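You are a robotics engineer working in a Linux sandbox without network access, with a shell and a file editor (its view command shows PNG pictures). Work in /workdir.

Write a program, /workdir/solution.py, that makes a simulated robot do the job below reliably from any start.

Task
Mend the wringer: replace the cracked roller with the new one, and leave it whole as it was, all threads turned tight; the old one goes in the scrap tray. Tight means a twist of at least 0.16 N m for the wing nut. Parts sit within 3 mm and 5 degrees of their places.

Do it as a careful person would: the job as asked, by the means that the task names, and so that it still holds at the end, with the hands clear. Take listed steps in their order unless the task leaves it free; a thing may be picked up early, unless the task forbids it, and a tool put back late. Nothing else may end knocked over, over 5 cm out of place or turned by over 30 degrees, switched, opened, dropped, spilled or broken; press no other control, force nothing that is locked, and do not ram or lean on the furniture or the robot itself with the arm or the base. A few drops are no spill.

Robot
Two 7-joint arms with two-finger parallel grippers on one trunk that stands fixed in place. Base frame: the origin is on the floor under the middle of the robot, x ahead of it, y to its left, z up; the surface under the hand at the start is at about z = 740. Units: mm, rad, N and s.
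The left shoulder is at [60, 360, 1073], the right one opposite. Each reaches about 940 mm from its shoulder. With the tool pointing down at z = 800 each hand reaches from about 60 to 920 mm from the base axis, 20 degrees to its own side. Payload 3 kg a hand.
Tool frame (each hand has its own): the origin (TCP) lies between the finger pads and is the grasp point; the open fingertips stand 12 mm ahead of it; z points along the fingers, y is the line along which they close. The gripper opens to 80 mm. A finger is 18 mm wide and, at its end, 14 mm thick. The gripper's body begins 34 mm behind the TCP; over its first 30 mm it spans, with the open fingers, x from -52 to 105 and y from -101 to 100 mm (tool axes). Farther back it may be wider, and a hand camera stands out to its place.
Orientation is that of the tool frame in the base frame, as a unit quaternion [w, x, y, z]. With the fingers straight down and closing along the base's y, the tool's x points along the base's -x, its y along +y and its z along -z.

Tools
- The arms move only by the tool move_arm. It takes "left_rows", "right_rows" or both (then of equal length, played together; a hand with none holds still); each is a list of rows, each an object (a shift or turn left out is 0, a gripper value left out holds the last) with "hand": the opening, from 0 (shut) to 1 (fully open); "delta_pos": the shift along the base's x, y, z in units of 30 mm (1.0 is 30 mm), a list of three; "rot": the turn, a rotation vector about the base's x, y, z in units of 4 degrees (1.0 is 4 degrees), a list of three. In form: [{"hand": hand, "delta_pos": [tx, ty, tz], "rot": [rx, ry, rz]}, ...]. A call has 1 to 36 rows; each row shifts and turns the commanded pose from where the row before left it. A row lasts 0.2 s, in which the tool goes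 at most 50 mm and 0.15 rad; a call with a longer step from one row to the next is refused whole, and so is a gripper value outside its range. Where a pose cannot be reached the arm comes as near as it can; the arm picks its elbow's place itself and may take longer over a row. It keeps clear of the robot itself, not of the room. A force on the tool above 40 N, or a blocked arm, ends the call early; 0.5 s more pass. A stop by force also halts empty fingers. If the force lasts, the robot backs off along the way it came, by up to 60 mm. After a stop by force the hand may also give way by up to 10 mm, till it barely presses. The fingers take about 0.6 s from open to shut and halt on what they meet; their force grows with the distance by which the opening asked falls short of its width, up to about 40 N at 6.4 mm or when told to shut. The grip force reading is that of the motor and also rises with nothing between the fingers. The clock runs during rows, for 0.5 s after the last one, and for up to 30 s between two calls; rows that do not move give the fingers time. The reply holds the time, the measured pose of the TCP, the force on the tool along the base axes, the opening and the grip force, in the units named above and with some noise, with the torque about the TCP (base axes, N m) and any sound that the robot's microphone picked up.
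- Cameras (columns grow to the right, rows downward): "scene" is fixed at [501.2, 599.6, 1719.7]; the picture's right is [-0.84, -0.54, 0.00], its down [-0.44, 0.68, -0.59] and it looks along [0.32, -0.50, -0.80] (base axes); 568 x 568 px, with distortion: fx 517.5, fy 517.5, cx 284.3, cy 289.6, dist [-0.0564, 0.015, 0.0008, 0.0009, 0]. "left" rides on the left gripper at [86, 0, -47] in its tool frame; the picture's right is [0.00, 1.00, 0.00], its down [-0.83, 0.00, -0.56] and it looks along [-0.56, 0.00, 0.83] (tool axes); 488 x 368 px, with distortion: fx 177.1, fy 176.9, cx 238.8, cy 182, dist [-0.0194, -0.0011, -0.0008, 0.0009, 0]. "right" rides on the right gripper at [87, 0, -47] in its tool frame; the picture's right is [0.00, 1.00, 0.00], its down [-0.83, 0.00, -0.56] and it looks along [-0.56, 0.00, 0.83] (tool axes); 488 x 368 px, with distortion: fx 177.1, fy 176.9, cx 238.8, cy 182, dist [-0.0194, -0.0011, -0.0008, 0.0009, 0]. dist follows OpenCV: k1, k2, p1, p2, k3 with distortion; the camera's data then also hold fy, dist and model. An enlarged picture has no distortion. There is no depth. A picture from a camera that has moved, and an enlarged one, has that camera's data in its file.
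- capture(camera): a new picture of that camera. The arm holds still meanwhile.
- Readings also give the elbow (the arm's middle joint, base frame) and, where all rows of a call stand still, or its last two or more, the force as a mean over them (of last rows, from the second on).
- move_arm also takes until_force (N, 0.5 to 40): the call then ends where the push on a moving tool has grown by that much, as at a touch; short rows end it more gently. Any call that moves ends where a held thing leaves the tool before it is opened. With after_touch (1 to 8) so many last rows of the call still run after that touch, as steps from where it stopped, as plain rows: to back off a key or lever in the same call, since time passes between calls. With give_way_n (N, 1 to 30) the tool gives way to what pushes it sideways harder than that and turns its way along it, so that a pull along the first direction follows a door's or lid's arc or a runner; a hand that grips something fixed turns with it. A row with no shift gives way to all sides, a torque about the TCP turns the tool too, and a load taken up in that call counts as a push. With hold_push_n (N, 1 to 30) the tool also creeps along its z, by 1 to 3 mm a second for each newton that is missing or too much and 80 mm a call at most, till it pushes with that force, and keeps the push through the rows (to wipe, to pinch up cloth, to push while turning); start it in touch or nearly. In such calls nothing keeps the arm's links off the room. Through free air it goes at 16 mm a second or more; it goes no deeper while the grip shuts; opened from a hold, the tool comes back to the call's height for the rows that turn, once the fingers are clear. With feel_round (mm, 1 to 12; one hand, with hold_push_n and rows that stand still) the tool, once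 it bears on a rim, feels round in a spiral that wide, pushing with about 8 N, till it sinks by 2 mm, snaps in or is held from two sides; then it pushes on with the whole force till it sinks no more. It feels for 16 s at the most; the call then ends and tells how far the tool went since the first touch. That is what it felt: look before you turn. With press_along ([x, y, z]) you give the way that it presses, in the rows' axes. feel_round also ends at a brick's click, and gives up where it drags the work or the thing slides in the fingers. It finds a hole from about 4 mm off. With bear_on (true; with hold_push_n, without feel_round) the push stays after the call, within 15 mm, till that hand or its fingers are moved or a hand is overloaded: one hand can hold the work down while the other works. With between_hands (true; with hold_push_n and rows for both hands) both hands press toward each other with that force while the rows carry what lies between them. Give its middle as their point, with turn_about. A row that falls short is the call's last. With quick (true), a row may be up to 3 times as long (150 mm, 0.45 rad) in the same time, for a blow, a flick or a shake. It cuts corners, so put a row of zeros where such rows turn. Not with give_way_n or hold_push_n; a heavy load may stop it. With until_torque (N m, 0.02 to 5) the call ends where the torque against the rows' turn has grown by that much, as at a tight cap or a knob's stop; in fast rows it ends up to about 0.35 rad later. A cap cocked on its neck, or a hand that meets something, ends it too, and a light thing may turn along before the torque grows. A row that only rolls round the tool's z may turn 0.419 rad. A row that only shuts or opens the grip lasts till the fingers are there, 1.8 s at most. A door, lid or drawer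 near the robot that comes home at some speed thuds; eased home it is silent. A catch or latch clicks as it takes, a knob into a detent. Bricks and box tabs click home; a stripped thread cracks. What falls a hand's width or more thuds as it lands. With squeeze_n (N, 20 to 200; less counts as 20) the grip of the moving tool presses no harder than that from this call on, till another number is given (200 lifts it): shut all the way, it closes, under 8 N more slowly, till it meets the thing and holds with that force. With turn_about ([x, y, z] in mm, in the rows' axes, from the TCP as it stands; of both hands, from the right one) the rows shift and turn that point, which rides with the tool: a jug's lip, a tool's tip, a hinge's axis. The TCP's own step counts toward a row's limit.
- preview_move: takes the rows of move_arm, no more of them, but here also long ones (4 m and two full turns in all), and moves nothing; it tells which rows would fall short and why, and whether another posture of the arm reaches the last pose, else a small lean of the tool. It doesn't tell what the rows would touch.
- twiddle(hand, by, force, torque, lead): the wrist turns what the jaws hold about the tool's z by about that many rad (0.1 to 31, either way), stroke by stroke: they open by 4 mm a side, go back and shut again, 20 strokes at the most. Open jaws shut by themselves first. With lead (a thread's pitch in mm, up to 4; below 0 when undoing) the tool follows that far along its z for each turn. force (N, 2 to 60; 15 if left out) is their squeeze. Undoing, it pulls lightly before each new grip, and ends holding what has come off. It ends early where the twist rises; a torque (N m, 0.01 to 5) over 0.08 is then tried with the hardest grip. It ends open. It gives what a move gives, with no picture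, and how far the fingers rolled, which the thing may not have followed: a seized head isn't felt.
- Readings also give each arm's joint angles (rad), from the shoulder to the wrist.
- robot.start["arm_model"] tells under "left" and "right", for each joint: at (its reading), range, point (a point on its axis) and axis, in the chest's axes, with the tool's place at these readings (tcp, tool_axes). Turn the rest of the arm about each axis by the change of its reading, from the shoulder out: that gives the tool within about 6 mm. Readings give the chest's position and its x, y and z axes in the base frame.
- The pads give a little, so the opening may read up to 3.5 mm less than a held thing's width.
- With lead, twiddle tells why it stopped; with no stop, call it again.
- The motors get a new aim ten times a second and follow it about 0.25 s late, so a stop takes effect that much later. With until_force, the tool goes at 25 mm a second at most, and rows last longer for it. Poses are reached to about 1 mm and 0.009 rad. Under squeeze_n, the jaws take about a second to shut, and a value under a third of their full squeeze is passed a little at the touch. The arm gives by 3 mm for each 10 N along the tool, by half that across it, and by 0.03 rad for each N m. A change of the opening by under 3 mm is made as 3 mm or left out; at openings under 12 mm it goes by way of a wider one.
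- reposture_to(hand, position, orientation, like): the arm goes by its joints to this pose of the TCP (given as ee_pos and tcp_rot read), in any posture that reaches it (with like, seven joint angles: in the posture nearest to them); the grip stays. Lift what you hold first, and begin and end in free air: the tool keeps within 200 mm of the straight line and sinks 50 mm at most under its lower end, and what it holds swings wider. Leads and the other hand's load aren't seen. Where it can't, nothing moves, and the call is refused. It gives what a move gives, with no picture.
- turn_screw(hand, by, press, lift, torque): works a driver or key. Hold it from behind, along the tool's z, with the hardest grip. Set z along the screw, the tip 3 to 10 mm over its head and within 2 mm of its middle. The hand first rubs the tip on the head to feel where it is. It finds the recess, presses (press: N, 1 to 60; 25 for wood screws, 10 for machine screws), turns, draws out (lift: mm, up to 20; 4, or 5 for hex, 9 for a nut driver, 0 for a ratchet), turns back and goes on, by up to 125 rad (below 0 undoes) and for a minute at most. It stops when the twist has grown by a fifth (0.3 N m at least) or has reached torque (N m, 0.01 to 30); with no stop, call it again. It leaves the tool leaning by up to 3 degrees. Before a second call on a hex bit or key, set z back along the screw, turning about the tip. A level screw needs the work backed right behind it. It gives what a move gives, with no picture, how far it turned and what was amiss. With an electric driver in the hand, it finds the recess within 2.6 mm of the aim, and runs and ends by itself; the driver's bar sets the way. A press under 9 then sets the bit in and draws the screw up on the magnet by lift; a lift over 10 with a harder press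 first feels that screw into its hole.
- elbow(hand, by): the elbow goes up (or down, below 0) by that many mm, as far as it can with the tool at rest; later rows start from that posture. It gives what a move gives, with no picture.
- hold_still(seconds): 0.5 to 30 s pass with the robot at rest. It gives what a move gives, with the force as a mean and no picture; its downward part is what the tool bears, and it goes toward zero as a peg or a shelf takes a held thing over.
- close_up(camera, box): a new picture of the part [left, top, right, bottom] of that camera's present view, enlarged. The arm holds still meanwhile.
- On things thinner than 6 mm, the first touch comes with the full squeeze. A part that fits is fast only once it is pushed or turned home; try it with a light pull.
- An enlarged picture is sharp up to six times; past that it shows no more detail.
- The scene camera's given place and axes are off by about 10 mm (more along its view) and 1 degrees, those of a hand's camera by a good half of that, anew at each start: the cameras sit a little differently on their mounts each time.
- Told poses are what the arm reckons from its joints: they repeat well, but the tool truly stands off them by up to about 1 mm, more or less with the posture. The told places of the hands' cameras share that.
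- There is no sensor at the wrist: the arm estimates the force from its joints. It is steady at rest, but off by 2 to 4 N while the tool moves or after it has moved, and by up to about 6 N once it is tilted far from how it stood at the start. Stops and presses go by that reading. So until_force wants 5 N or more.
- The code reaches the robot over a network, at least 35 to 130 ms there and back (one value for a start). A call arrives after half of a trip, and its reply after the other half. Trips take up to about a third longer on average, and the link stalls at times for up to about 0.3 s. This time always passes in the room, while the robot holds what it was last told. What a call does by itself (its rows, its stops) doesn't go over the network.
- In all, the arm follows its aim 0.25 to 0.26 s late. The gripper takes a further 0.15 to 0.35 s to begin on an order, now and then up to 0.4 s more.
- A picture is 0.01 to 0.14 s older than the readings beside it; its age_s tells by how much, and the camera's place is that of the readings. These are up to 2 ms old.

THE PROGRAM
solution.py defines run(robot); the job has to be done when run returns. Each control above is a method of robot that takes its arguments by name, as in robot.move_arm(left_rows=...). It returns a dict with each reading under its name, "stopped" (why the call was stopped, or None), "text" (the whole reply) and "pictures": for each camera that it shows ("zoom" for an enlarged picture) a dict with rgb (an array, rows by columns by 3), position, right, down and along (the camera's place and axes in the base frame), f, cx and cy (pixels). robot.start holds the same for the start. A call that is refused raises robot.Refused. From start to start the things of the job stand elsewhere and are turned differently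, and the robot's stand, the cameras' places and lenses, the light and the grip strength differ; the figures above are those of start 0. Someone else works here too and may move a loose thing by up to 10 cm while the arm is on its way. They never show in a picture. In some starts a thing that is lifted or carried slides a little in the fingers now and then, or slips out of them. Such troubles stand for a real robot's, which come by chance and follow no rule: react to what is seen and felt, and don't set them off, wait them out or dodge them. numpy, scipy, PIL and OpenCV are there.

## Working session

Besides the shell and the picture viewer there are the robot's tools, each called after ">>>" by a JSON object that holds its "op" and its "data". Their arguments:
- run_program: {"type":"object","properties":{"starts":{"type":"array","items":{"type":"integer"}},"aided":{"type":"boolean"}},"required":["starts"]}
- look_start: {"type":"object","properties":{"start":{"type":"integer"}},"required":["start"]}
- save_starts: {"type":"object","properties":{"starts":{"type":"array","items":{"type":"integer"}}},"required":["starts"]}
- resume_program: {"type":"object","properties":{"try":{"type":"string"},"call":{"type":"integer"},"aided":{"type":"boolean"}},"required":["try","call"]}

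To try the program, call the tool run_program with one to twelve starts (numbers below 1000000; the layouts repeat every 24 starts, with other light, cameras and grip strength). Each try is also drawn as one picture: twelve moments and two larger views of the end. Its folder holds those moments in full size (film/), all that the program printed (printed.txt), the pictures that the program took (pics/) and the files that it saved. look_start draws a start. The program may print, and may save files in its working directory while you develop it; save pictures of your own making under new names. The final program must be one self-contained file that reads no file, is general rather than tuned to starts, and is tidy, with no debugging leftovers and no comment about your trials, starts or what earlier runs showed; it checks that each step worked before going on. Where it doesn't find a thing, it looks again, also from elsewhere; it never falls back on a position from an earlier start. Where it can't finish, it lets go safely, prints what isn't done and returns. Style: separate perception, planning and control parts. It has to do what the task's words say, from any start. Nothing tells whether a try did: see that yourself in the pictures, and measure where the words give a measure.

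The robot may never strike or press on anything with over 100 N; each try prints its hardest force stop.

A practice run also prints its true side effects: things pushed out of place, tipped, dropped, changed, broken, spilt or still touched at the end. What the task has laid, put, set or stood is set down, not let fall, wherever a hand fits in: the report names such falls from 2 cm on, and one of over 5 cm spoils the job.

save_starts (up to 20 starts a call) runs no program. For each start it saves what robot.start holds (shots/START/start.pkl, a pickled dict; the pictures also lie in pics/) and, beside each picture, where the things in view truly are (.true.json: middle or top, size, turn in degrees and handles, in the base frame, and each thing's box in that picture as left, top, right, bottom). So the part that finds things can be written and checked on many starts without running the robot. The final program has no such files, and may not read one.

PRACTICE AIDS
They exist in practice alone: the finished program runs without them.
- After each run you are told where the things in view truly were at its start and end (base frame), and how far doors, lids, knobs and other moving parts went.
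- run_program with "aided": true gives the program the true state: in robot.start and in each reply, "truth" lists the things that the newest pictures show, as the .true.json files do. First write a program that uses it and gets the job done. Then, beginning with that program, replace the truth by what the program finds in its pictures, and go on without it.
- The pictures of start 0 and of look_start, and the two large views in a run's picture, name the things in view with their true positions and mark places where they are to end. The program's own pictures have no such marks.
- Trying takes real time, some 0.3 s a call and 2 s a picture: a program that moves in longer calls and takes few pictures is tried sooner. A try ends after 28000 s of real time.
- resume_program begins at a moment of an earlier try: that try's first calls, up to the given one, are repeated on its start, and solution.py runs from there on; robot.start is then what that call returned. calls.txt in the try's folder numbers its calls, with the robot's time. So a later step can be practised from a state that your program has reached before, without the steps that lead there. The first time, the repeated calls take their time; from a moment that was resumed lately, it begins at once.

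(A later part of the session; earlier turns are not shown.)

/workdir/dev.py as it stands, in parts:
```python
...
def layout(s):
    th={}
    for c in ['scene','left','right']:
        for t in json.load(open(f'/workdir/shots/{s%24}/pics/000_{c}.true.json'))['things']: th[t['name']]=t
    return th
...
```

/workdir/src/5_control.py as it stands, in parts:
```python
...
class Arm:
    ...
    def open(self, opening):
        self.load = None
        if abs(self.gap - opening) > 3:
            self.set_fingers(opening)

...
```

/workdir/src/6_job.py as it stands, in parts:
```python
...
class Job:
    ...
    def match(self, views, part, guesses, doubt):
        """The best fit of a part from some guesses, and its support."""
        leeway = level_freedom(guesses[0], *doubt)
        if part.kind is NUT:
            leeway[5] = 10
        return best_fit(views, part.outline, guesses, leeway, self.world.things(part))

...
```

```bash
cd /workdir && cat lg.py | head -30; grep -n "STEP\|Setback" runs/049_start147/log.txt | cut -c1-160 | head -50; python3 - <<'EOF'
exec(open('/workdir/dev.py').read())
for s in (3,4): print(layout(s)['scrap'], layout(s)['new roller'])
EOF
```

```text
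import sys,re
# lg.py run from_step to_step [-m] : log between steps (-m: without moves)
d=sys.argv[1]; a=int(sys.argv[2]); b=int(sys.argv[3]); m='-m' in sys.argv
n=[int(x[2:]) for x in sys.argv if x.startswith('-n')]
on=False;k=0
for ln in open(f'/workdir/runs/{d}/log.txt'):
    if ln.startswith('STEP'): on=a<=int(ln.split()[1])<=b
    if on and not (m and ln.startswith('  .') and 'stopped' not in ln and '!!' not in ln):
        ln=re.sub(r'stopped in row (\d+) \(\w+ hand\):',r'STOP\1',ln).replace('; the commanded pose is now the measured one','').replace('the force on the tool changed by as much as was asked','force')
        ln=re.sub(r'\[ +','[',re.sub(' +',' ',ln))
        print(ln.rstrip()[:230]); k+=1
        if n and k>=n[0]: break
1:STEP 0 find the wringer call 0 t=0.0
46:STEP 1 take off the left wing nut call 46 t=67.8
123:STEP 2 take off the right wing nut call 122 t=204.8
206:STEP 3 take off the pressure bar call 204 t=346.2
224:STEP 4 take off the bearing yoke call 220 t=387.1
243:STEP 5 put the cracked roller in the scrap tray call 237 t=443.4
266:STEP 6 fit the new roller call 259 t=495.6
302:STEP 7 fit the bearing yoke call 298 t=583.0
327:STEP 8 fit the pressure bar call 327 t=635.7
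351:STEP 9 screw on the left wing nut call 355 t=686.8
358:Setback (screw on the left wing nut): the fingers met something beside the left wing nut.
382:Setback (screw on the left wing nut): the fingers met something beside the left wing nut.
405:Setback (screw on the left wing nut): the fingers met something beside the left wing nut.
428:Setback (screw on the left wing nut): the fingers met something beside the left wing nut.
451:Setback (screw on the left wing nut): the fingers met something beside the left wing nut.
474:Setback (screw on the left wing nut): the fingers met something beside the left wing nut.
497:Setback (screw on the left wing nut): the fingers met something beside the left wing nut.
520:Setback (screw on the left wing nut): the fingers met something beside the left wing nut.
543:Setback (screw on the left wing nut): the fingers met something beside the left wing nut.
612:STEP 10 screw on the right wing nut call 561 t=1069.9
676:STEP 11 tighten the left wing nut call 624 t=1190.7
725:STEP 12 tighten the right wing nut call 672 t=1295.1
757:STEP 13 tighten the left wing nut call 703 t=1364.0
773:STEP 14 check the work call 718 t=1392.7
{'name': 'scrap', 'top': [860.0, -235.0, 744.0], 'size': [284.0, 94.0], 'yaw': 30.0} {'name': 'new roller', 'centre': [701.0, 194.0, 762.0], 'size': [244.0, 44.0, 44.0], 'yaw': 10.0, 'tilt': 0, 'foot_top_z': [740.0, 784.0], 'box': [402, 73, 446, 140]}
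{'name': 'scrap', 'top': [894.0, -289.0, 744.0], 'size': [284.0, 94.0], 'yaw': 2.0} {'name': 'new roller', 'centre': [848.0, 334.0, 770.0], 'size': [244.0, 44.0, 44.0], 'yaw': -13.0, 'tilt': 124, 'foot_top_z': [739.0, 801.0], 'box': [395, 143, 459, 208]}
```

```bash
cd /workdir && python3 lg.py 049_start147 9 9 -n58; sed -n 540,575p runs/049_start147/log.txt | cut -c1-230; ls runs/049_start147 | head -30; cat harness.py
```

```text
STEP 9 screw on the left wing nut call 355 t=686.8
 .356 t691 r n16 [560.1 -400.2 1089.2] y0.2 F[1. 1.1 -0.1] Tz-0.02 g45.2 j7=-0.07
 .357 t692 l n1 [720.2 181.9 1011. ] y-85.0 F[-2.3 1.7 0.4] Tz-0.02 g39.9 j7=-1.30
 .358 t695 l n10 [614.8 322.9 818.8] y-59.7 F[-2.1 2.4 -1.4] Tz-0.04 g39.9 j7=-0.86
 fit67 confirm nut q=0.96 [615.6 322.9 747.3|-60.1 p0.2 r-0.3] from [615.4 323.3 747.7|-59.9 p-0.0 r0.2] n1 0.2s
 .360 t697 l n4 [615.9 322.7 780.9] y-60.3 F[-3. 1. -0.5] Tz0.09 g39.9 j7=-0.86
 .361 t700 l n14 [616.6 323.3 753. ] y-60.3 F[-2.3 1.7 1.6] Tz0.10 g39.9 j7=-0.85 STOP13 force; the commanded pose now lies on the row's line, as far along as t
Setback (screw on the left wing nut): the fingers met something beside the left wing nut.
 .362 t701 l n1 [615.5 323. 752.8] y-60.3 F[-3.4 0.5 1.9] Tz0.06 g54.0 j7=-0.85
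 .363 t703 l n5 [615.8 323. 797.1] y-60.3 F[-3.5 0.9 1.6] Tz-0.11 g54.0 j7=-0.87
 .364 t704 r n1 [560.2 -400. 1089.2] y0.2 F[1.5 0.7 0.1] Tz-0.03 g54.3 j7=-0.07
 .366 t707 l n12 [543.2 328.6 976.7] y0.2 F[-2.8 1.3 0.2] Tz0.04 g54.0 j7=0.06
 fit68 sightings nut q=0.97 [616.7 323.7 744.7|120.1 p0.4 r-0.8] from [613.6 324.9 748.7|80.0 p0.0 r0.0] n6 0.7s
 fit69 sightings nut q=0.29 [616.2 328.9 747.6|137.1 p4.5 r85.4] from [613.6 324.9 746.7|80.0 p0.0 r90.0] n12 1.3s
 fit70 sightings nut q=0.49 [620.5 324.2 737.9|111.6 p-18.7 r52.3] from [613.6 324.9 745.4|80.0 p0.0 r58.0] n12 1.1s
 fit71 sightings nut q=0.33 [507.6 48.2 749.5|90.6 p-0.8 r-0.4] from [497.6 52.9 748.7|80.0 p0.0 r0.0] n6 0.6s
 fit72 sightings nut q=0.30 [490.7 56.5 746.7|52.1 p18.2 r71.7] from [497.6 52.9 746.7|80.0 p0.0 r90.0] n12 1.2s
 fit73 sightings nut q=0.34 [497.9 61.7 740.6|-163.6 p2.9 r56.0] from [497.6 52.9 745.4|80.0 p0.0 r58.0] n12 1.1s
 fit74 sightings nut q=0.31 [505.4 528.4 746.9|-91.7 p-2.5 r1.3] from [495.6 552.9 748.7|120.0 p0.0 r0.0] n6 0.7s
 fit75 sightings nut q=0.31 [505.1 547.0 746.2|-91.7 p-8.2 r81.4] from [495.6 552.9 746.7|120.0 p0.0 r90.0] n12 1.1s
 fit76 sightings nut q=0.27 [501.2 546.1 747.7|-93.4 p-12.1 r57.3] from [495.6 552.9 745.4|120.0 p0.0 r58.0] n12 1.2s
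 fit77 sightings nut q=0.27 [496.4 411.9 749.6|58.5 p1.8 r-0.5] from [495.6 414.9 748.7|60.0 p0.0 r0.0] n6 0.7s
 fit78 sightings nut q=0.26 [494.1 414.6 745.7|-149.3 p-11.5 r78.5] from [495.6 414.9 746.7|60.0 p0.0 r90.0] n12 1.3s
 fit79 sightings nut q=0.26 [503.1 420.3 742.5|-107.0 p16.4 r51.6] from [495.6 414.9 745.4|60.0 p0.0 r58.0] n12 1.4s
 .373 t724 l n13 [616.1 340.5 851.5] y-69.9 F[-2.9 0.4 -0.5] Tz0.01 g54.0 j7=-1.07
 fit80 <genexpr> nut q=0.91 [615.6 323.2 747.5|119.7 p-0.1 r0.2] from [616.7 323.7 744.7|120.1 p0.4 r-0.8] n1 0.2s
 .375 t726 l n1 [616. 340.6 851.6] y-69.9 F[-2.8 0.5 -0.6] Tz0.01 g39.9 j7=-1.06
 .376 t728 l n5 [615.7 323.1 820.9] y-60.3 F[-0.9 1.2 0.8] Tz0.07 g39.9 j7=-0.90
 fit81 confirm nut q=0.93 [615.1 323.5 747.9|119.8 p-0.0 r0.1] from [615.6 323.2 748.7|119.7 p-0.1 r0.0] n1 0.2s
 .378 t730 l n4 [615.1 324.2 781.3] y-60.3 F[-1.9 0.8 0.2] Tz0.05 g39.9 j7=-0.89
 .379 t733 l n14 [615.3 323.6 753. ] y-60.3 F[-1.8 0.7 1.5] Tz-0.03 g39.9 j7=-0.88 STOP13 force; the commanded pose now lies on the row's line, as far along as t
Setback (screw on the left wing nut): the fingers met something beside the left wing nut.
 .380 t734 l n1 [615.4 323.6 753. ] y-60.3 F[-1.7 0.7 1.4] Tz-0.03 g54.0 j7=-0.88
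 .381 t736 l n5 [614.6 323.7 797.3] y-60.3 F[-1.2 1. 0.9] Tz-0.08 g54.0 j7=-0.89
 .383 t739 l n12 [543.6 330. 976.4] y0.1 F[-0.9 1.8 0.5] Tz-0.05 g54.0 j7=0.05
 fit82 sightings nut q=0.95 [616.4 323.6 745.5|120.1 p0.5 r-0.3] from [613.1 325.5 748.7|80.0 p0.0 r0.0] n6 0.7s
 fit83 sightings nut q=0.29 [618.5 328.7 745.6|82.4 p10.0 r80.0] from [613.1 325.5 746.7|80.0 p0.0 r90.0] n12 1.3s
 fit84 sightings nut q=0.52 [621.5 324.2 736.2|112.4 p-17.9 r52.3] from [613.1 325.5 745.4|80.0 p0.0 r58.0] n12 1.1s
 fit85 sightings nut q=0.36 [508.2 52.6 749.4|90.8 p1.6 r-2.6] from [497.1 53.5 748.7|80.0 p0.0 r0.0] n6 0.6s
 fit86 sightings nut q=0.29 [496.5 51.6 746.4|-11.8 p-5.8 r84.2] from [497.1 53.5 746.7|80.0 p0.0 r90.0] n12 1.0s
 fit87 sightings nut q=0.33 [496.9 60.5 738.5|171.7 p-12.9 r55.1] from [497.1 53.5 745.4|80.0 p0.0 r58.0] n12 1.0s
 fit88 sightings nut q=0.26 [499.1 539.2 750.2|51.4 p1.2 r1.0] from [497.1 541.5 748.7|60.0 p0.0 r0.0] n6 0.6s
 fit89 sightings nut q=0.31 [504.9 542.1 747.0|-98.9 p3.1 r86.9] from [497.1 541.5 746.7|60.0 p0.0 r90.0] n12 1.2s
 fit90 sightings nut q=0.37 [496.6 530.3 740.0|-5.3 p6.6 r55.2] from [497.1 541.5 745.4|60.0 p0.0 r58.0] n12 1.1s
 fit91 sightings nut q=0.30 [503.6 422.2 749.8|-82.9 p-0.2 r-2.5] from [495.1 419.5 748.7|120.0 p0.0 r0.0] n6 0.7s
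 fit92 sightings nut q=0.33 [509.8 426.7 747.3|-92.3 p-3.8 r86.2] from [495.1 419.5 746.7|120.0 p0.0 r90.0] n12 1.2s
 fit93 sightings nut q=0.28 [497.6 416.6 753.3|-119.9 p5.2 r57.2] from [495.1 419.5 745.4|120.0 p0.0 r58.0] n12 1.1s
 .390 t756 l n13 [615.1 341.1 852.4] y-69.6 F[-1.2 0.8 -0.2] Tz-0.02 g54.0 j7=-1.08
 fit94 <genexpr> nut q=0.82 [616.1 322.7 747.1|119.7 p-0.3 r0.2] from [616.4 323.6 745.5|120.1 p0.5 r-0.3] n1 0.2s
 .392 t758 l n1 [615.9 341. 852.6] y-69.6 F[-2.2 1.1 -0.5] Tz-0.14 g39.9 j7=-1.08
 .393 t760 l n5 [616.7 323.3 820.6] y-60.1 F[-2. 1. 0.3] Tz-0.10 g39.9 j7=-0.93
 fit95 confirm nut q=0.95 [615.2 323.4 747.9|119.9 p-0.2 r0.1] from [616.1 322.7 748.8|119.7 p-0.3 r-0.0] n1 0.2s
 .395 t761 l n4 [615.4 323.6 782. ] y-60.1 F[-3. 2.3 1.7] Tz0.01 g39.9 j7=-0.92
 .396 t765 l n14 [615.4 323.5 752.9] y-60.1 F[-2.4 0.8 0.9] Tz-0.03 g39.9 j7=-0.91 STOP14 force; the commanded pose now lies on the row's line, as far along as t
Setback (screw on the left wing nut): the fingers met something beside the left wing nut.
 .397 t766 l n1 [615.6 323.5 753.1] y-60.1 F[-3.6 1.8 2.7] Tz-0.06 g54.0 j7=-0.91
 .398 t768 l n5 [615.1 323.3 797.2] y-60.1 F[-1.9 0.8 -0.1] Tz-0.12 g54.0 j7=-0.92
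 .400 t771 l n12 [543.8 329.4 976.6] y0.1 F[-1.4 -1.4 0.8] Tz-0.11 g54.0 j7=0.05
  fit179 confirm nut q=0.94 [614.6 324.1 748.0|119.8 p0.4 r0.1] from [615.3 323.6 748.7|119.6 p0.1 r0.0] n1 0.1s
  .497 t952 l n4 [620.8 312.5 779.9] y-60.3 F[-1.7  0.6  0.1] Tz-0.20 g39.9 j7=-0.69 
  .498 t956 l n14 [615.5 322.2 754.8] y-60.2 F[-0.4  1.2 -0.4] Tz-0.07 g39.9 j7=-0.69 stopped in row 14 (left hand): the force on the tool changed by as much as was asked; the commanded pose now lies on the row's line, as far alon
Setback (screw on the left wing nut): the fingers met something beside the left wing nut.
  .499 t957 l n1 [615.5 322.2 754.8] y-60.2 F[-0.5  0.5 -1.5] Tz-0.10 g54.0 j7=-0.69 
  .500 t958 l n5 [624.7 305.5 796. ] y-60.2 F[-2.7  1.2  0.5] Tz-0.26 g54.0 j7=-0.69 
  .502 t962 l n13 [543.8 329.8 976.8] y0.1 F[-3.1  0.4 -0.4] Tz0.04 g54.0 j7=0.06 
  fit180 sightings nut q=0.97 [616.5 323.7 745.2|120.1 p0.6 r-1.0] from [614.6 324.1 748.7|80.0 p0.0 r0.0] n6 0.5s
  fit181 sightings nut q=0.32 [615.6 324.7 746.6|142.9 p8.1 r81.9] from [614.6 324.1 746.7|80.0 p0.0 r90.0] n12 0.9s
  fit182 sightings nut q=0.44 [620.3 324.4 738.5|105.5 p1.3 r57.3] from [614.6 324.1 745.4|80.0 p0.0 r58.0] n12 0.8s
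  fit183 sightings nut q=0.38 [507.9 51.7 749.3|90.7 p-0.0 r-1.5] from [496.6 54.1 748.7|80.0 p0.0 r0.0] n6 0.4s
  fit184 sightings nut q=0.33 [505.4 52.4 745.4|100.7 p23.2 r66.7] from [496.6 54.1 746.7|80.0 p0.0 r90.0] n12 0.8s
  fit185 sightings nut q=0.35 [498.4 58.5 736.9|-163.4 p1.2 r57.3] from [496.6 54.1 745.4|80.0 p0.0 r58.0] n12 1.0s
  fit186 sightings nut q=0.30 [499.2 539.8 748.2|63.6 p-1.6 r-0.5] from [496.6 542.1 748.7|60.0 p0.0 r0.0] n6 0.6s
  fit187 sightings nut q=0.32 [505.1 543.2 747.3|-98.4 p7.7 r82.2] from [496.6 542.1 746.7|60.0 p0.0 r90.0] n12 1.0s
  fit188 sightings nut q=0.35 [496.7 530.8 738.2|-2.0 p4.4 r56.2] from [496.6 542.1 745.4|60.0 p0.0 r58.0] n12 1.1s
  fit189 sightings nut q=0.27 [500.9 413.3 748.8|106.5 p-1.7 r-0.6] from [496.6 416.1 748.7|60.0 p0.0 r0.0] n6 0.8s
  fit190 sightings nut q=0.28 [500.5 412.5 745.8|91.2 p1.2 r88.0] from [496.6 416.1 746.7|60.0 p0.0 r90.0] n12 1.2s
  fit191 sightings nut q=0.29 [504.2 420.4 741.3|-103.9 p9.9 r56.2] from [496.6 416.1 745.4|60.0 p0.0 r58.0] n12 1.2s
  .509 t977 l n13 [616.2 341.1 852. ] y-69.6 F[-3.7  0.7  0. ] Tz-0.02 g54.0 j7=-1.21 
  fit192 <genexpr> nut q=0.94 [615.1 323.5 748.0|119.6 p0.1 r-0.2] from [616.5 323.7 745.2|120.1 p0.6 r-1.0] n1 0.2s
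  .511 t980 l n1 [616.1 341.1 851.9] y-69.6 F[-3.6  0.4  0. ] Tz-0.02 g39.9 j7=-1.21 
  .512 t982 l n5 [614.4 323.5 820. ] y-60.4 F[-2.1  0.6  1.6] Tz0.09 g39.9 j7=-1.09 
  fit193 confirm nut q=0.96 [615.0 323.4 747.8|119.8 p0.0 r0.1] from [615.1 323.5 748.7|119.6 p0.1 r0.0] n1 0.1s
  .514 t983 l n4 [615.2 323.4 781.8] y-60.4 F[-2.6  0.7  0.1] Tz0.03 g39.9 j7=-1.11 
  .515 t987 l n14 [615.4 323.1 752.6] y-59.8 F[-2.   0.   0.7] Tz0.05 g39.9 j7=-1.11 stopped in row 13 (left hand): the force on the tool changed by as much as was asked; the commanded pose now lies on the row's line, as far along
  .516 t988 l n2 [614.1 324.  753.6] y-59.8 F[-1.6  1.1  0.8] Tz0.04 g39.9 j7=-1.11 
  .517 t989 l n1 [614.1 324.  753.5] y-59.8 F[-1.6  0.9  0.7] Tz0.04 g17.1 j7=-1.11 
  .518 t992 l n12 [614.6 324.  778.3] y-59.8 F[-2.2 -2.3 -0.4] Tz-0.03 g17.1 j7=-1.10 
  fit194 inspect_grip nut q=0.93 [616.2 323.1 772.3|119.8 p-0.6 r-0.2] from [615.0 324.0 772.6|119.8 p0.1 r0.2] n3 0.5s
  .520 t1000 l n31 [719.7 132.  953.7] y70.9 F[-2.4  1.5  0.8] Tz-0.02 g17.1 j7=1.35 
  fit195 inspect_grip nut q=0.94 [720.6 134.3 947.8|-109.4 p0.0 r0.2] from [720.6 134.2 947.9|-109.4 p0.3 r0.2] n3 0.5s
  .522 t1002 l n2 [720.6 131.4 954.6] y70.9 F[-3.   0.4 -0.7] Tz-0.03 g17.1 j7=1.35 
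  .523 t1003 l n3 [720.2 131.9 941.6] y70.9 F[-2.5  1.6  1.2] Tz-0.13 g17.1 j7=1.35 
  .524 t1005 l n13 [719.7 131.5 935.8] y70.9 F[-5.7  0.7  0.5] Tz-0.07 g16.0 j7=1.35 stopped in row 6 (left hand): the force on the tool changed by as much as was asked; the commanded pose now lies on the row's line, as far along 
  .525 t1013 l n35 [722.5 133.  935.1] y161.2 F[-6.2 -3.6 -2.7] Tz-0.11 g16.0 j7=-3.03 
calls.txt
film
film.png
fit100.jpg
fit100.pkl
fit101.jpg
fit101.pkl
fit102.jpg
fit102.pkl
fit103.jpg
fit103.pkl
fit104.jpg
fit104.pkl
fit105.jpg
fit105.pkl
fit106.jpg
fit106.pkl
fit107.jpg
fit107.pkl
fit108.jpg
fit108.pkl
fit109.jpg
fit109.pkl
fit110.jpg
fit110.pkl
fit111.jpg
fit111.pkl
fit112.jpg
fit112.pkl
fit113.jpg


# ---- development harness (not part of the final program) ----
import sys, pickle, time, traceback, os
from PIL import Image
np.set_printoptions(precision=1,suppress=True,linewidth=200)
RESUME=None
_S={'calls':0,'pic':0,'truth':{}}
def _f(p): return f"[{p[0,3]:.1f} {p[1,3]:.1f} {p[2,3]:.1f}|{heading(p):.1f} p{np.degrees(np.arcsin(np.clip(p[2,0],-1,1))):.1f} r{np.degrees(np.arcsin(np.clip(p[2,1],-1,1))):.1f}]"
def _overlay(v,things,scenery):
    im=np.clip(np.exp(v.colours)-30,0,255).astype(np.uint8)
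    for e in visible_edges([v],things,scenery):
        s=e.spreads(.3); o,c=e.match(s)
        for p,oo,cc,ss in zip(e.pixels,o,c,s):
            cv2.circle(im,tuple(map(int,np.round(p*16))),12,(0,255,255) if cc>0 and abs(oo)<ss else (255,0,255),-1,cv2.LINE_AA,4)
    return im[::-1,::-1]
_call=Robot.call
def _logcall(self,tool,**a):
    r=_call(self,tool,**a); _S['calls']+=1
    for t in r.get('truth') or []: _S['truth'].setdefault(t['name'],{})[t['centre'][1]>_S.get('y0',0) if t['name']=='wing nut' else 0]=t
    if tool=='move_arm':
        h='left' if 'left_rows' in a else 'right'; arm=getattr(self,h); ex=''
        for ln in r['text'].split('\n'):
            if 'sound' in ln or 'heard' in ln or 'reach' in ln: ex+=' !!'+ln[:110]
        print(f"  .{_S['calls']} t{r['time_s']:.0f} {h[0]} n{len(a[h+'_rows'])} {place_of(arm.pose)} y{tool_yaw(arm.pose):.1f} F{arm.reading('force')} Tz{arm.reading('ft_torque')[2]:.2f} g{arm.gap} j7={arm.reading('joint angles')[6]:.2f} {(r['stopped'] or '')[:150]}{ex}")
    if tool=='preview_move' and ('short' in r['text'] or _S.get('pv',0)<1): _S['pv']=1; print('  preview',[k for k in r if k!='text'],r['text'][:330].replace('\n',' '))
    if tool=='hold_still': print('  . still',r['left_ft_torque'][2],r['right_ft_torque'][2])
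    return r
Robot.call=_logcall
_bf=best_fit
def best_fit(views,shape,guesses,leeway,scenery=()):
    t0=time.process_time(); p,q=_bf(views,shape,guesses,leeway,scenery); _S['pic']+=1; n=_S['pic']
    name={id(k.rim or k.shape):nm for nm,k in (('roller',NEW_ROLLER),('roller',OLD_ROLLER),('yoke',YOKE),('bar',BAR),('nut',NUT),('tray',TRAY),('rack',RACK))}.get(id(shape),'wringer')
    who=sys._getframe(1).f_code.co_name; who=sys._getframe(3).f_code.co_name if who=='match' else who
    if p is not None:
        print(f"  fit{n} {who} {name} q={q:.2f} {_f(p)} from {_f(guesses[0])} n{len(guesses)} {time.process_time()-t0:.1f}s")
        if who not in('calibrate','fit_spotted','first_look') or q<0.6 and name=='wringer':
            Image.fromarray(np.concatenate([_overlay(v,[Thing(shape,p)],scenery) for v in views],1)).save(f'fit{n}.jpg',quality=90)
            def light(v):
                w=object.__new__(View); w.__dict__.update(v.__dict__); w.colours=v.colours.astype(np.float16); w.hands=[(t.shape.prisms,t.pose) for t in v.hands]; w.mount=v.mount.pose; return w.__dict__
            pickle.dump(([light(v) for v in views],name,guesses,leeway,[(t.shape.prisms,t.pose) for t in scenery],p,q),open(f'fit{n}.pkl','wb'))
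    return p,q
_cal=calibrate
def calibrate(views,wringer,mount):
    q=_cal(views,wringer,mount); print(f'CAL q={q:.2f}',_f(wringer.pose),np.round(to_twist(mount.pose),2).tolist()); return q
def _state(job):
    w=job.world
    return dict(calls=_S['calls'],poses=[t.pose for t in _all(w)],table=w.table and w.table.__dict__,mounts=[a.lens.mount.pose for a in job.robot.arms],
                studs=[job.studs.get(n) for n in w.nuts],start=_S['start'],kept=w.kept_free)
def _all(w): return [w.frame,*w.built_in,w.new_roller,w.tray,w.rack,w.crank]
_persist=Job.persist
def _logpersist(self,name,step,part):
    k=_S['k']=_S.get('k',-1)+1
    if RESUME and k<RESUME[1]: return
    if STOP and k>=STOP: return
    print(f"STEP {k} {name} call {_S['calls']} t={self.robot.readings['time_s']}")
    if k: pickle.dump(_state(self),open(f'state{k}.pkl','wb'))
    _persist(self,name,step,part)
    _S['y0']=self.world.frame.pose[1,3]
    if part is not None:
        nm='wing nut' if part.kind is NUT else part.name
        print('   done',_f(part.pose),'truth',[(t['centre'],t['yaw'],t['tilt']) for t in _S['truth'].get(nm,{}).values()])
Job.persist=_logpersist
STOP=None
SEQ=None
DRILL=None
_steps=Job.steps
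def _seqsteps(self):
    s=_steps(self); return [s[k] for k in SEQ] if SEQ else s
Job.steps=_seqsteps
_play=Arm.play
def _trace(name):
    f=getattr(Job,name)
    def g(self,*a): print('TRACE',name,[getattr(x,'name',getattr(x,'width','')) for x in a]); return f(self,*a)
    setattr(Job,name,g)
for _n in('make_room','slide_clear'): _trace(_n)
def _drillplay(self,poses,**until):
    part=self.load
    if DRILL and part and len(poses)>4 and sys._getframe(2).f_code.co_name in('travel','view_from') and _S.get('dropped')!=_S['k']:
        rng=_S.setdefault('rng',np.random.default_rng(int(abs(_S['start']['left_ee_pos'][0]*10+_S['start']['right_ee_pos'][1]*1e4))+DRILL[2]))
        if rng.random()<DRILL[part.kind is not NUT]/100:
            _S['dropped']=_S['k']; n=rng.integers(2,len(poses)-1)
            if DRILL[2]>=1000:
                want=_S['job'].world.frame.pose[0,3]-rng.uniform(70,105); d=[abs((p@self.grip)[0,3]-want)+max(abs((p@self.grip)[1,3]-_S['job'].world.frame.pose[1,3])-(200 if part.kind is NUT else 60),0) for p in poses[:-1]]; n=max(int(np.argmin(d))+1,2); n=min(n,len(poses)-1)
            _play(self,poses[:n]); print('DRILL drop',part.name,_f(part.pose))
            tw=poses[n]@turn(X,rng.uniform(-8,8))@turn(Y,rng.uniform(-8,8)) if part.kind is NUT else poses[n]
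            rows=self.rows([poses[n-1],poses[n-1],poses[n-1],blend(poses[n-1],tw,.34),blend(poses[n-1],tw,.67),tw]); rows[self.name+'_rows'][0]['hand']=(self.gap+16)/80
            try: self.robot.call('move_arm',**rows)
            except Setback as e: print('drill',e)
            self.aim=self.pose; self.set_fingers(0); self.follow_load()
            poses=poses[n:]
    return _play(self,poses,**until)
Arm.play=_drillplay
def run(robot):
    out=sys.stdout; sys.stdout=open('log.txt','w',buffering=1)
    try:
        if RESUME:
            st=pickle.load(open(f'/workdir/runs/{RESUME[0]}/state{RESUME[1]}.pkl','rb')); now=dict(robot.start)
            class P:
                start=st['start']
                def __getattr__(s,k): return getattr(robot,k)
            job=Job(P()); job.robot.readings.update(now); _S['calls']=st['calls']; _S['start']=st['start']
            for t,p in zip(_all(job.world),st['poses']): t.pose=p
            job.world.table=object.__new__(TableTop); job.world.table.__dict__.update(st['table'])
            for a,m in zip(job.robot.arms,st['mounts']): a.lens.mount.pose=m
            for a in job.robot.arms: a.aim=a.pose
            job.world.square_rack(); job.world.kept_free=st.get('kept',[])
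            job.studs={n:s for n,s in zip(job.world.nuts,st['studs']) if s is not None}
        else:
            _S['start']=dict(robot.start); job=Job(robot)
        _S['job']=job; job.run()
    except Exception:
        traceback.print_exc(file=sys.stdout); print('CRASH')
    sys.stdout=out
    for ln in open('log.txt'):
        if ln.startswith(('Setback','Stopped','The ','CRASH','DRILL','TRACE')): print(ln.rstrip()[:200])
```

```bash
cd /workdir && grep CAL runs/049_start147/log.txt; python3 - <<'EOF'
import glob,re,numpy as np
R=[]
for f in sorted(glob.glob('/workdir/runs/04[2489]_start*/log.txt')+glob.glob('/workdir/runs/03[17]_start*/log.txt')):
    L=[l for l in open(f) if l.startswith('CAL')]
    if len(L)==2:
        v=[[float(x) for x in re.findall(r'-?\d+\.\d+',l)] for l in L]
        R.append((f.split('/')[3],v))
z=np.array([[v[0][3],v[1][3]] for _,v in R]); 
x=np.array([[v[0][1],v[1][1]] for _,v in R]); y=np.array([[v[0][2],v[1][2]] for _,v in R])
print(len(z),z.mean(0),z.std(0),np.corrcoef(z.T)[0,1]); print(np.sort(z[:,0])); print(np.sort(z[:,1])); print(np.sort(z.mean(1)))
ex=(x-720+25)%50-25; ey=(y+25)%50-25
print(ex.mean(0),ex.std(0),ey.mean(0),ey.std(0)); print(np.abs(ex).max(),np.abs(ey).max())
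m=np.array([[v[0][7:],v[1][7:]] for _,v in R]); print(m.mean(0).round(2),m.std(0).round(2))
print(np.corrcoef(z[:,0],m[:,0,2]),np.corrcoef(z[:,0],m[:,0,1]))
EOF
```

```text
CAL q=0.90 [721.7 -0.6 737.2|90.2 p-0.1 r-0.1] [-3.85, -0.78, 2.39, -0.49, -0.47, -0.02]
CAL q=0.87 [719.8 0.7 738.2|89.8 p0.1 r0.0] [2.69, -0.6, -10.34, -0.04, 0.45, 0.41]
72 [739.52638889 740.20972222] [0.86538255 0.98856795] 0.17682417766923786
[737.1 737.2 738.  738.  738.1 738.2 738.3 738.5 738.5 738.5 738.5 738.5
 738.6 738.6 738.7 738.9 739.  739.  739.1 739.1 739.1 739.2 739.2 739.3
 739.3 739.4 739.4 739.4 739.4 739.4 739.5 739.5 739.5 739.5 739.6 739.6
 739.6 739.6 739.6 739.7 739.7 739.8 739.8 739.8 739.9 739.9 739.9 739.9
 739.9 740.  740.  740.1 740.1 740.2 740.2 740.2 740.2 740.3 740.3 740.3
 740.3 740.4 740.4 740.5 740.5 740.5 740.6 740.7 740.8 740.9 741.1 741.5]
[737.9 738.2 738.2 738.3 738.6 738.7 738.8 738.9 739.  739.  739.  739.1
 739.1 739.2 739.2 739.3 739.3 739.5 739.5 739.5 739.5 739.6 739.7 739.8
 739.9 739.9 739.9 740.  740.1 740.1 740.2 740.3 740.3 740.3 740.3 740.4
 740.4 740.4 740.4 740.4 740.5 740.5 740.6 740.6 740.6 740.6 740.7 740.7
 740.8 740.8 740.8 740.8 740.8 740.9 740.9 741.1 741.2 741.2 741.2 741.2
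 741.2 741.3 741.3 741.3 741.3 741.4 741.4 741.6 741.6 741.8 742.  742.2]
[737.7  738.2  738.4  738.65 738.65 738.8  738.95 739.05 739.05 739.05
 739.15 739.2  739.2  739.25 739.25 739.25 739.3  739.35 739.4  739.5
 739.5  739.5  739.5  739.55 739.55 739.6  739.7  739.7  739.7  739.7
 739.75 739.85 739.85 739.85 739.9  739.9  739.9  740.   740.   740.
 740.1  740.1  740.15 740.15 740.15 740.25 740.3  740.35 740.35 740.4
 740.4  740.4  740.4  740.4  740.4  740.4  740.45 740.45 740.5  740.5
 740.5  740.55 740.6  740.6  740.65 740.7  740.8  740.8  740.95 741.1
 741.1  741.2 ]
[-0.13333333  0.03888889] [0.63987846 0.47186261] [ 0.02083333 -0.07083333] [0.7232138  0.61133676]
1.7999999999999545 1.9000000000000057
[[ 0.3   0.96 -0.48 -0.02  0.02  0.03]
 [ 0.2  -0.91  0.46 -0.01  0.12  0.07]] [[3.54 3.22 7.05 0.32 0.35 0.41]
 [3.15 4.03 6.62 0.34 0.28 0.31]]
[[1.         0.00411319]
 [0.00411319 1.        ]] [[1.         0.17762907]
 [0.17762907 1.        ]]
```

```bash
cd /workdir && python3 - <<'EOF'
import glob,re,numpy as np
R=[];T=[]
for f in sorted(glob.glob('/workdir/runs/04[2489]_start*/log.txt')+glob.glob('/workdir/runs/03[17]_start*/log.txt')):
    L=open(f).read().split('\n')
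    C=[[float(x) for x in re.findall(r'-?\d+\.\d+',l)] for l in L if l.startswith('CAL')]
    if len(C)!=2: continue
    step=-1; seen=set()
    for i,l in enumerate(L):
        if l.startswith('STEP'): step=int(l.split()[1])
        if step in(9,10) and 'confirm nut' in l and step not in seen:
            seen.add(step)
            m=re.match(r'\s+\.\d+ t\d+ (\w) n(\d+) \[\s*(\S+)\s+(\S+)\s+(\S+?)\s*\]',L[i+2]); m0=re.match(r'\s+\.\d+ t\d+ (\w) n(\d+) \[\s*(\S+)\s+(\S+)\s+(\S+?)\s*\]',L[i+1])
            if m and 'stopped' in L[i+2] and np.hypot(float(m[3])-float(m0[3]),float(m[4])-float(m0[4]))<2.5:
                k=m[1]=='r'; R.append((k,C[k][3],C[1-k][3],float(m[5])))
R=np.array(R); print(len(R))
for k in(0,1):
    r=R[R[:,0]==k]; print(k,len(r),r[:,3].mean(),r[:,3].std(),np.polyfit(r[:,1]-740,r[:,3]-752,1),np.corrcoef(r[:,1],r[:,3])[0,1]); print(np.sort(r[:,3]))
EOF
```

```text
110
0 55 752.3636363636364 0.3594762029618559 [0.16929222 0.46613511] 0.4129485511324394
[751.4 751.8 751.8 751.9 751.9 751.9 751.9 751.9 752.  752.  752.1 752.1
 752.1 752.1 752.1 752.2 752.2 752.2 752.2 752.2 752.2 752.3 752.3 752.3
 752.3 752.4 752.4 752.4 752.4 752.4 752.4 752.4 752.4 752.4 752.5 752.5
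 752.5 752.5 752.5 752.5 752.5 752.6 752.6 752.6 752.6 752.7 752.7 752.7
 752.8 752.8 753.  753.  753.1 753.1 753.2]
1 55 752.4563636363634 0.32009296170367313 [0.1310026  0.43611778] 0.41310210103058387
[751.6 751.7 751.9 752.  752.1 752.1 752.1 752.2 752.2 752.2 752.2 752.2
 752.2 752.2 752.2 752.2 752.3 752.3 752.3 752.3 752.3 752.4 752.4 752.5
 752.5 752.5 752.5 752.5 752.5 752.5 752.5 752.5 752.6 752.6 752.6 752.6
 752.6 752.6 752.6 752.6 752.6 752.6 752.7 752.7 752.7 752.7 752.7 752.7
 752.7 752.8 752.9 752.9 753.  753.2 753.3]
```

```bash
cd /workdir && python3 lg.py 049_start150 10 10 -n75 | grep -v "sightings" | cut -c1-170; python3 lg.py 049_start140 8 8 | grep -v "sightings" | cut -c1-170
```

```text
STEP 10 screw on the right wing nut call 417 t=763.6
 .418 t771 l n23 [559.7 399. 1090.9] y0.0 F[-2.9 -0.3 0.2] Tz0.08 g54.3 j7=-0.07
 .419 t772 r n1 [559.4 -399.5 1090.2] y0.2 F[0.4 1.6 1.3] Tz0.10 g40.7 j7=-0.07
 .420 t775 r n13 [663.3 -151.6 823.4] y0.1 F[-0.1 1.2 0.4] Tz0.06 g40.7 j7=0.38
 fit76 confirm nut q=0.94 [663.5 -151.6 751.5|-179.9 p-0.1 r0.1] from [663.8 -151.4 751.3|-179.8 p-0.2 r-0.0] n1 0.2s
 .422 t776 r n4 [663.5 -151.6 785.6] y0.1 F[-2. 0.6 0.2] Tz0.11 g40.7 j7=0.38
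 .423 t780 r n15 [663.4 -151.1 752.4] y0.2 F[-1.6 -0.5 5.5] Tz0.08 g40.3 j7=0.38
 .424 t781 r n1 [664.3 -151.4 752.5] y0.1 F[1.6 0.8 5.7] Tz0.07 g17.1 j7=0.38
 .425 t784 r n12 [662.9 -151.3 773.5] y0.2 F[-0.6 0.6 -2. ] Tz0.11 g17.1 j7=0.38
 fit77 inspect_grip nut q=0.97 [662.6 -151.8 773.3|179.9 p-0.5 r0.1] from [662.0 -151.5 772.7|-179.8 p-0.0 r0.2] n3 0.5s
 .427 t794 r n36 [676.1 -83.6 906.8] y-158.9 F[0.2 -0.1 -1.1] Tz0.14 g0.0 j7=-2.77 STOP36 the held thing left the tool !!heard: thud
Setback (screw on the right wing nut): the right wing nut slipped out of the fingers.
 .428 t795 r n1 [676. -83.6 906.8] y-158.9 F[0.9 -1.5 -1.3] Tz0.01 g53.6 j7=-2.77
 .429 t796 r n4 [676. -84.4 951.7] y-158.9 F[-1.5 -0.9 -0.3] Tz0.02 g53.6 j7=-2.80
 .431 t803 r n30 [605.7 -81.6 979. ] y0.1 F[1.2 0.7 0. ] Tz0.11 g53.6 j7=0.49
 .439 t821 r n13 [621.9 -138.2 930.7] y70.0 F[-0.3 2.5 -1.9] Tz-0.01 g53.6 j7=-0.70
 fit96 <genexpr> nut q=0.93 [643.4 -79.9 751.8|-168.2 p0.4 r-0.8] from [644.9 -79.8 748.9|-168.4 p-0.3 r-0.5] n1 0.2s
 .441 t825 r n1 [621.9 -138.2 930.8] y70.0 F[-0.4 2.6 -2. ] Tz0.00 g39.5 j7=-0.70
 .442 t828 r n11 [643.5 -79.3 822.7] y11.8 F[1.1 1.7 -0.8] Tz0.00 g39.5 j7=0.34
 fit97 confirm nut q=0.91 [643.5 -80.1 751.9|-168.6 p0.0 r-0.0] from [643.4 -79.9 751.5|-168.2 p0.4 r-0.0] n1 0.2s
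 .444 t829 r n4 [643.1 -79.4 785.3] y11.3 F[-0.3 1.5 -0.6] Tz0.03 g39.5 j7=0.35
 .445 t833 r n15 [642.6 -79.1 752.5] y11.3 F[-0.4 1.7 -1.6] Tz0.12 g39.5 j7=0.38 STOP15 force; the commanded pose now lies on the row's line, as far along as
 .446 t834 r n2 [643.7 -80.1 753.4] y11.3 F[-1.6 1.6 -0.6] Tz0.10 g39.5 j7=0.38
 .447 t835 r n1 [644.2 -80.5 752.9] y11.4 F[-2. 2.3 -1.2] Tz0.08 g17.1 j7=0.37
 .448 t838 r n12 [644. -80.8 778.1] y11.4 F[0. 0.1 -1.3] Tz-0.09 g17.1 j7=0.37
 fit98 inspect_grip nut q=0.92 [644.0 -81.0 777.1|-168.3 p-0.8 r0.3] from [643.3 -81.0 776.9|-168.5 p0.0 r-0.1] n3 0.5s
 .450 t844 r n36 [640. -83.8 907.9] y119.1 F[-0.6 2.4 -1.6] Tz0.04 g0.0 j7=-1.40 STOP17 the held thing left the tool !!heard: thud
Setback (screw on the right wing nut): the right wing nut slipped out of the fingers.
 .451 t845 r n1 [639.8 -83.5 907.9] y119.2 F[0. 2.3 -0.7] Tz0.05 g54.0 j7=-1.40
 .452 t846 r n4 [639.4 -83.4 953. ] y119.2 F[-1. -0.8 -0.9] Tz-0.01 g54.0 j7=-1.43
 .454 t851 r n19 [570.7 -83.1 979.8] y-0.0 F[-0.4 0.8 -0.2] Tz0.08 g54.0 j7=0.51
 .462 t867 r n13 [619.7 -143.8 933.2] y70.0 F[0.5 1. -0.1] Tz0.01 g54.0 j7=-0.70
 fit117 <genexpr> nut q=0.92 [639.7 -83.8 752.7|111.7 p0.1 r-0.7] from [641.2 -83.6 750.2|111.9 p0.2 r-0.7] n1 0.2s
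 .464 t874 r n1 [619.6 -143.8 933.2] y70.0 F[0.5 1. -0.1] Tz0.02 g63.8 j7=-0.70
 .465 t877 r n10 [640.3 -83.9 822.9] y21.8 F[-0.5 1.1 -1. ] Tz0.00 g63.8 j7=0.19
 fit118 confirm nut q=0.93 [641.0 -83.3 750.7|111.7 p0.2 r-0.4] from [639.7 -83.8 751.4|111.7 p0.1 r0.0] n1 0.2s
 .467 t878 r n4 [640.7 -83.3 785.3] y21.9 F[-0.7 2. -0.5] Tz0.13 g63.8 j7=0.22
 .468 t882 r n15 [641. -83.2 752.4] y21.9 F[-1.1 0.6 -0.7] Tz0.08 g63.8 j7=0.23 STOP15 force; the commanded pose now lies on the row's line, as far along as
 .469 t883 r n2 [641. -83.2 752.4] y21.9 F[-1.2 0.5 -0.5] Tz0.08 g63.8 j7=0.23
STEP 8 fit the pressure bar call 348 t=610.0
 .349 t615 l n17 [559.9 399.3 1090.2] y-0.1 F[-1.6 -0.8 -0.4] Tz-0.11 g55.2 j7=-0.07
 .350 t616 r n1 [719.3 -98.5 960.2] y89.8 F[-0.9 0.6 -1.4] Tz0.07 g55.9 j7=-1.17
 .351 t620 r n18 [763.1 -618.4 824.5] y15.2 F[2.1 -0.1 -3.2] Tz0.22 g55.9 j7=-0.73
 fit73 confirm bar q=0.98 [763.8 -618.8 750.5|14.9 p-0.5 r-0.0] from [763.3 -618.7 750.0|14.9 p-0.4 r-0.0] n1 0.1s
 .353 t622 r n4 [764.1 -619.1 787.2] y15.2 F[-1.1 -0.9 -1.4] Tz0.17 g55.9 j7=-0.73
 .354 t625 r n13 [764. -619.1 755.2] y14.7 F[-1.2 -1. -0.6] Tz-0.20 g55.9 j7=-0.72
 .355 t626 r n1 [764. -619. 754.9] y14.7 F[-0.5 -1.4 -0.4] Tz-0.19 g33.8 j7=-0.72
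 .356 t630 r n12 [763.6 -619.1 779.7] y14.7 F[-0.3 -0.3 -3.1] Tz-0.05 g33.8 j7=-0.72
 fit74 inspect_grip bar q=1.00 [763.7 -619.8 774.5|14.9 p0.1 r-0.0] from [763.5 -618.9 775.5|15.0 p-0.7 r-0.1] n5 0.6s
 .358 t640 r n36 [583.2 -100.1 880.7] y89.6 F[0.7 0.4 -3.3] Tz-0.05 g33.8 j7=-1.05
 .359 t643 r n11 [718.2 -100.1 953.4] y89.6 F[1.2 -0.9 -5.3] Tz-0.01 g33.8 j7=-1.16
 fit75 inspect_grip bar q=0.99 [718.6 -100.9 947.8|89.8 p0.6 r0.0] from [717.7 -100.9 948.9|89.8 p-0.1 r-0.0] n5 0.7s
 .361 t645 r n2 [718.1 -100.1 953. ] y89.6 F[1.1 -1. -5.2] Tz-0.01 g33.8 j7=-1.16
 .363 t649 l n17 [718.4 84.3 1012.3] y-85.2 F[-0.5 0.3 -1.1] Tz-0.09 g55.2 j7=-1.19
 .366 t652 l n11 [583.7 81.1 1060.8] y-25.1 F[-0.2 -1. -0.9] Tz0.00 g55.2 j7=0.08
 fit76 sight bar q=0.91 [718.8 -103.1 947.5|89.8 p0.9 r-0.2] from [718.8 -100.3 948.6|89.8 p-0.1 r-0.1] n1 0.2s
 .368 t653 r n2 [718.8 -97. 939.9] y89.6 F[-0.1 -1.8 -2. ] Tz-0.09 g33.8 j7=-1.14
 .369 t656 r n15 [719.4 -97.2 919.8] y89.7 F[2.1 0.7 1.5] Tz-0.05 g33.8 j7=-1.13 STOP9 force; the commanded pose now lies on the row's line, as far along as t
 .370 t657 r n3 [719.3 -97. 941.9] y89.6 F[-1.1 0.8 -1.6] Tz0.00 g33.8 j7=-1.14
 fit77 inspect_grip bar q=0.99 [719.4 -100.6 936.8|89.8 p-2.8 r0.2] from [718.5 -100.6 936.6|89.8 p-0.2 r0.1] n5 0.6s
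Setback (fit the pressure bar): the pressure bar caught by one end and turned in the fingers.
 .372 t659 r n4 [719.5 -96.6 972.6] y89.6 F[-1.6 1.4 -1.7] Tz-0.01 g33.8 j7=-1.14
 .373 t661 r n4 [718.6 -97.4 954.5] y90.0 F[-0.8 -2.2 -3.2] Tz-0.01 g33.8 j7=-1.18
 fit78 inspect_grip bar q=0.98 [719.0 -100.9 949.1|90.2 p0.3 r0.1] from [719.0 -100.9 949.1|90.2 p0.3 r0.1] n5 0.7s
 .375 t663 r n2 [718.6 -97.4 954.5] y90.0 F[-0.8 -2.2 -3. ] Tz-0.03 g33.8 j7=-1.18
 .377 t666 l n11 [718.7 84.5 1012.4] y-85.1 F[0. 1. -1.7] Tz-0.14 g55.2 j7=-1.19
 .380 t669 l n12 [584.3 80.5 1060. ] y-25.1 F[0.5 -1. 0.3] Tz0.01 g55.2 j7=0.08
 fit79 sight bar q=0.94 [718.3 -100.3 948.9|90.0 p0.2 r0.3] from [719.4 -100.3 948.9|90.0 p0.1 r0.3] n1 0.2s
 .382 t670 r n2 [719.8 -95.9 940.6] y89.9 F[0.1 -0.8 -2.7] Tz0.13 g33.8 j7=-1.17
 .383 t672 r n15 [720. -96.6 927.4] y89.5 F[0.5 0.4 -1.5] Tz0.12 g33.8 j7=-1.16 STOP6 force; the commanded pose now lies on the row's line, as far along as t
 .384 t673 r n2 [719.3 -96.5 942.3] y89.5 F[-0.4 0.7 -1. ] Tz0.07 g33.8 j7=-1.16
 fit80 inspect_grip bar q=0.99 [719.8 -100.8 936.7|89.8 p-0.0 r0.3] from [718.8 -100.2 936.9|89.7 p-0.1 r0.2] n5 0.6s
 .386 t675 r n2 [719.4 -97.9 940.7] y90.0 F[-0.7 0.3 -1.5] Tz0.01 g33.8 j7=-1.17
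 .387 t678 r n15 [719.6 -97.5 912.6] y90.0 F[0.3 1.1 -2.1] Tz0.09 g33.8 j7=-1.17 STOP14 force; the commanded pose now lies on the row's line, as far along as
 .388 t679 r n1 [719.7 -97.5 912.5] y90.0 F[0.4 0.9 -1.8] Tz0.11 g45.8 j7=-1.17
 .389 t681 r n6 [720.4 -99.6 982.3] y90.0 F[0.1 -0.4 -1.7] Tz0.04 g45.8 j7=-1.18
 .391 t682 l n4 [584.4 80.5 1060. ] y-25.2 F[-1.8 -0.3 0.1] Tz-0.05 g55.2 j7=0.08
 .394 t685 l n11 [719.3 84.4 1012.6] y-85.1 F[-0.1 0.7 -1.4] Tz-0.16 g55.2 j7=-1.19
 fit81 sight bar q=0.96 [719.6 -100.5 906.7|89.9 p-0.1 r0.5] from [719.5 -100.4 907.2|90.2 p0.0 r0.1] n1 0.3s
 done [719.6 -100.5 906.7|89.9 p-0.1 r0.5] truth []
```

```bash
cd /workdir && for f in $(grep -l "cracked roller slipped" runs/0[345]*/log.txt); do d=$(dirname $f); n=$(python3 lg.py $(basename $d) 5 5 | awk '/cracked roller slipped/{f=1} f&&/inspect_grip/{c++} END{print c+0}'); echo $d inspect_after=$n $(grep -c DRILL $f); done; cat runs/049_start135/printed.txt | head; ls runs/049_start135 | grep -v "^fit"
```

```text
runs/031_start88 inspect_after=2 0
runs/034_start24 inspect_after=3 2
runs/034_start29 inspect_after=2 2
runs/034_start30 inspect_after=6 3
runs/034_start83 inspect_after=2 4
runs/035_start30 inspect_after=2 2
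runs/042_start125 inspect_after=4 0
runs/047_start119 inspect_after=3 0
runs/048_start135 inspect_after=16 0
runs/049_start135 inspect_after=2 0
Setback (put the cracked roller in the scrap tray): stopped in row 25 (right hand): the held thing left the tool; the commanded pose is now the measured one.
Setback (backing off): the cracked roller slipped out of the fingers.
The wringer is mended.
calls.txt
film
film.png
log.txt
pics
printed.txt
solution.py
state1.pkl
state10.pkl
state11.pkl
state12.pkl
state13.pkl
state14.pkl
state2.pkl
state3.pkl
state4.pkl
state5.pkl
state6.pkl
state7.pkl
state8.pkl
state9.pkl
```

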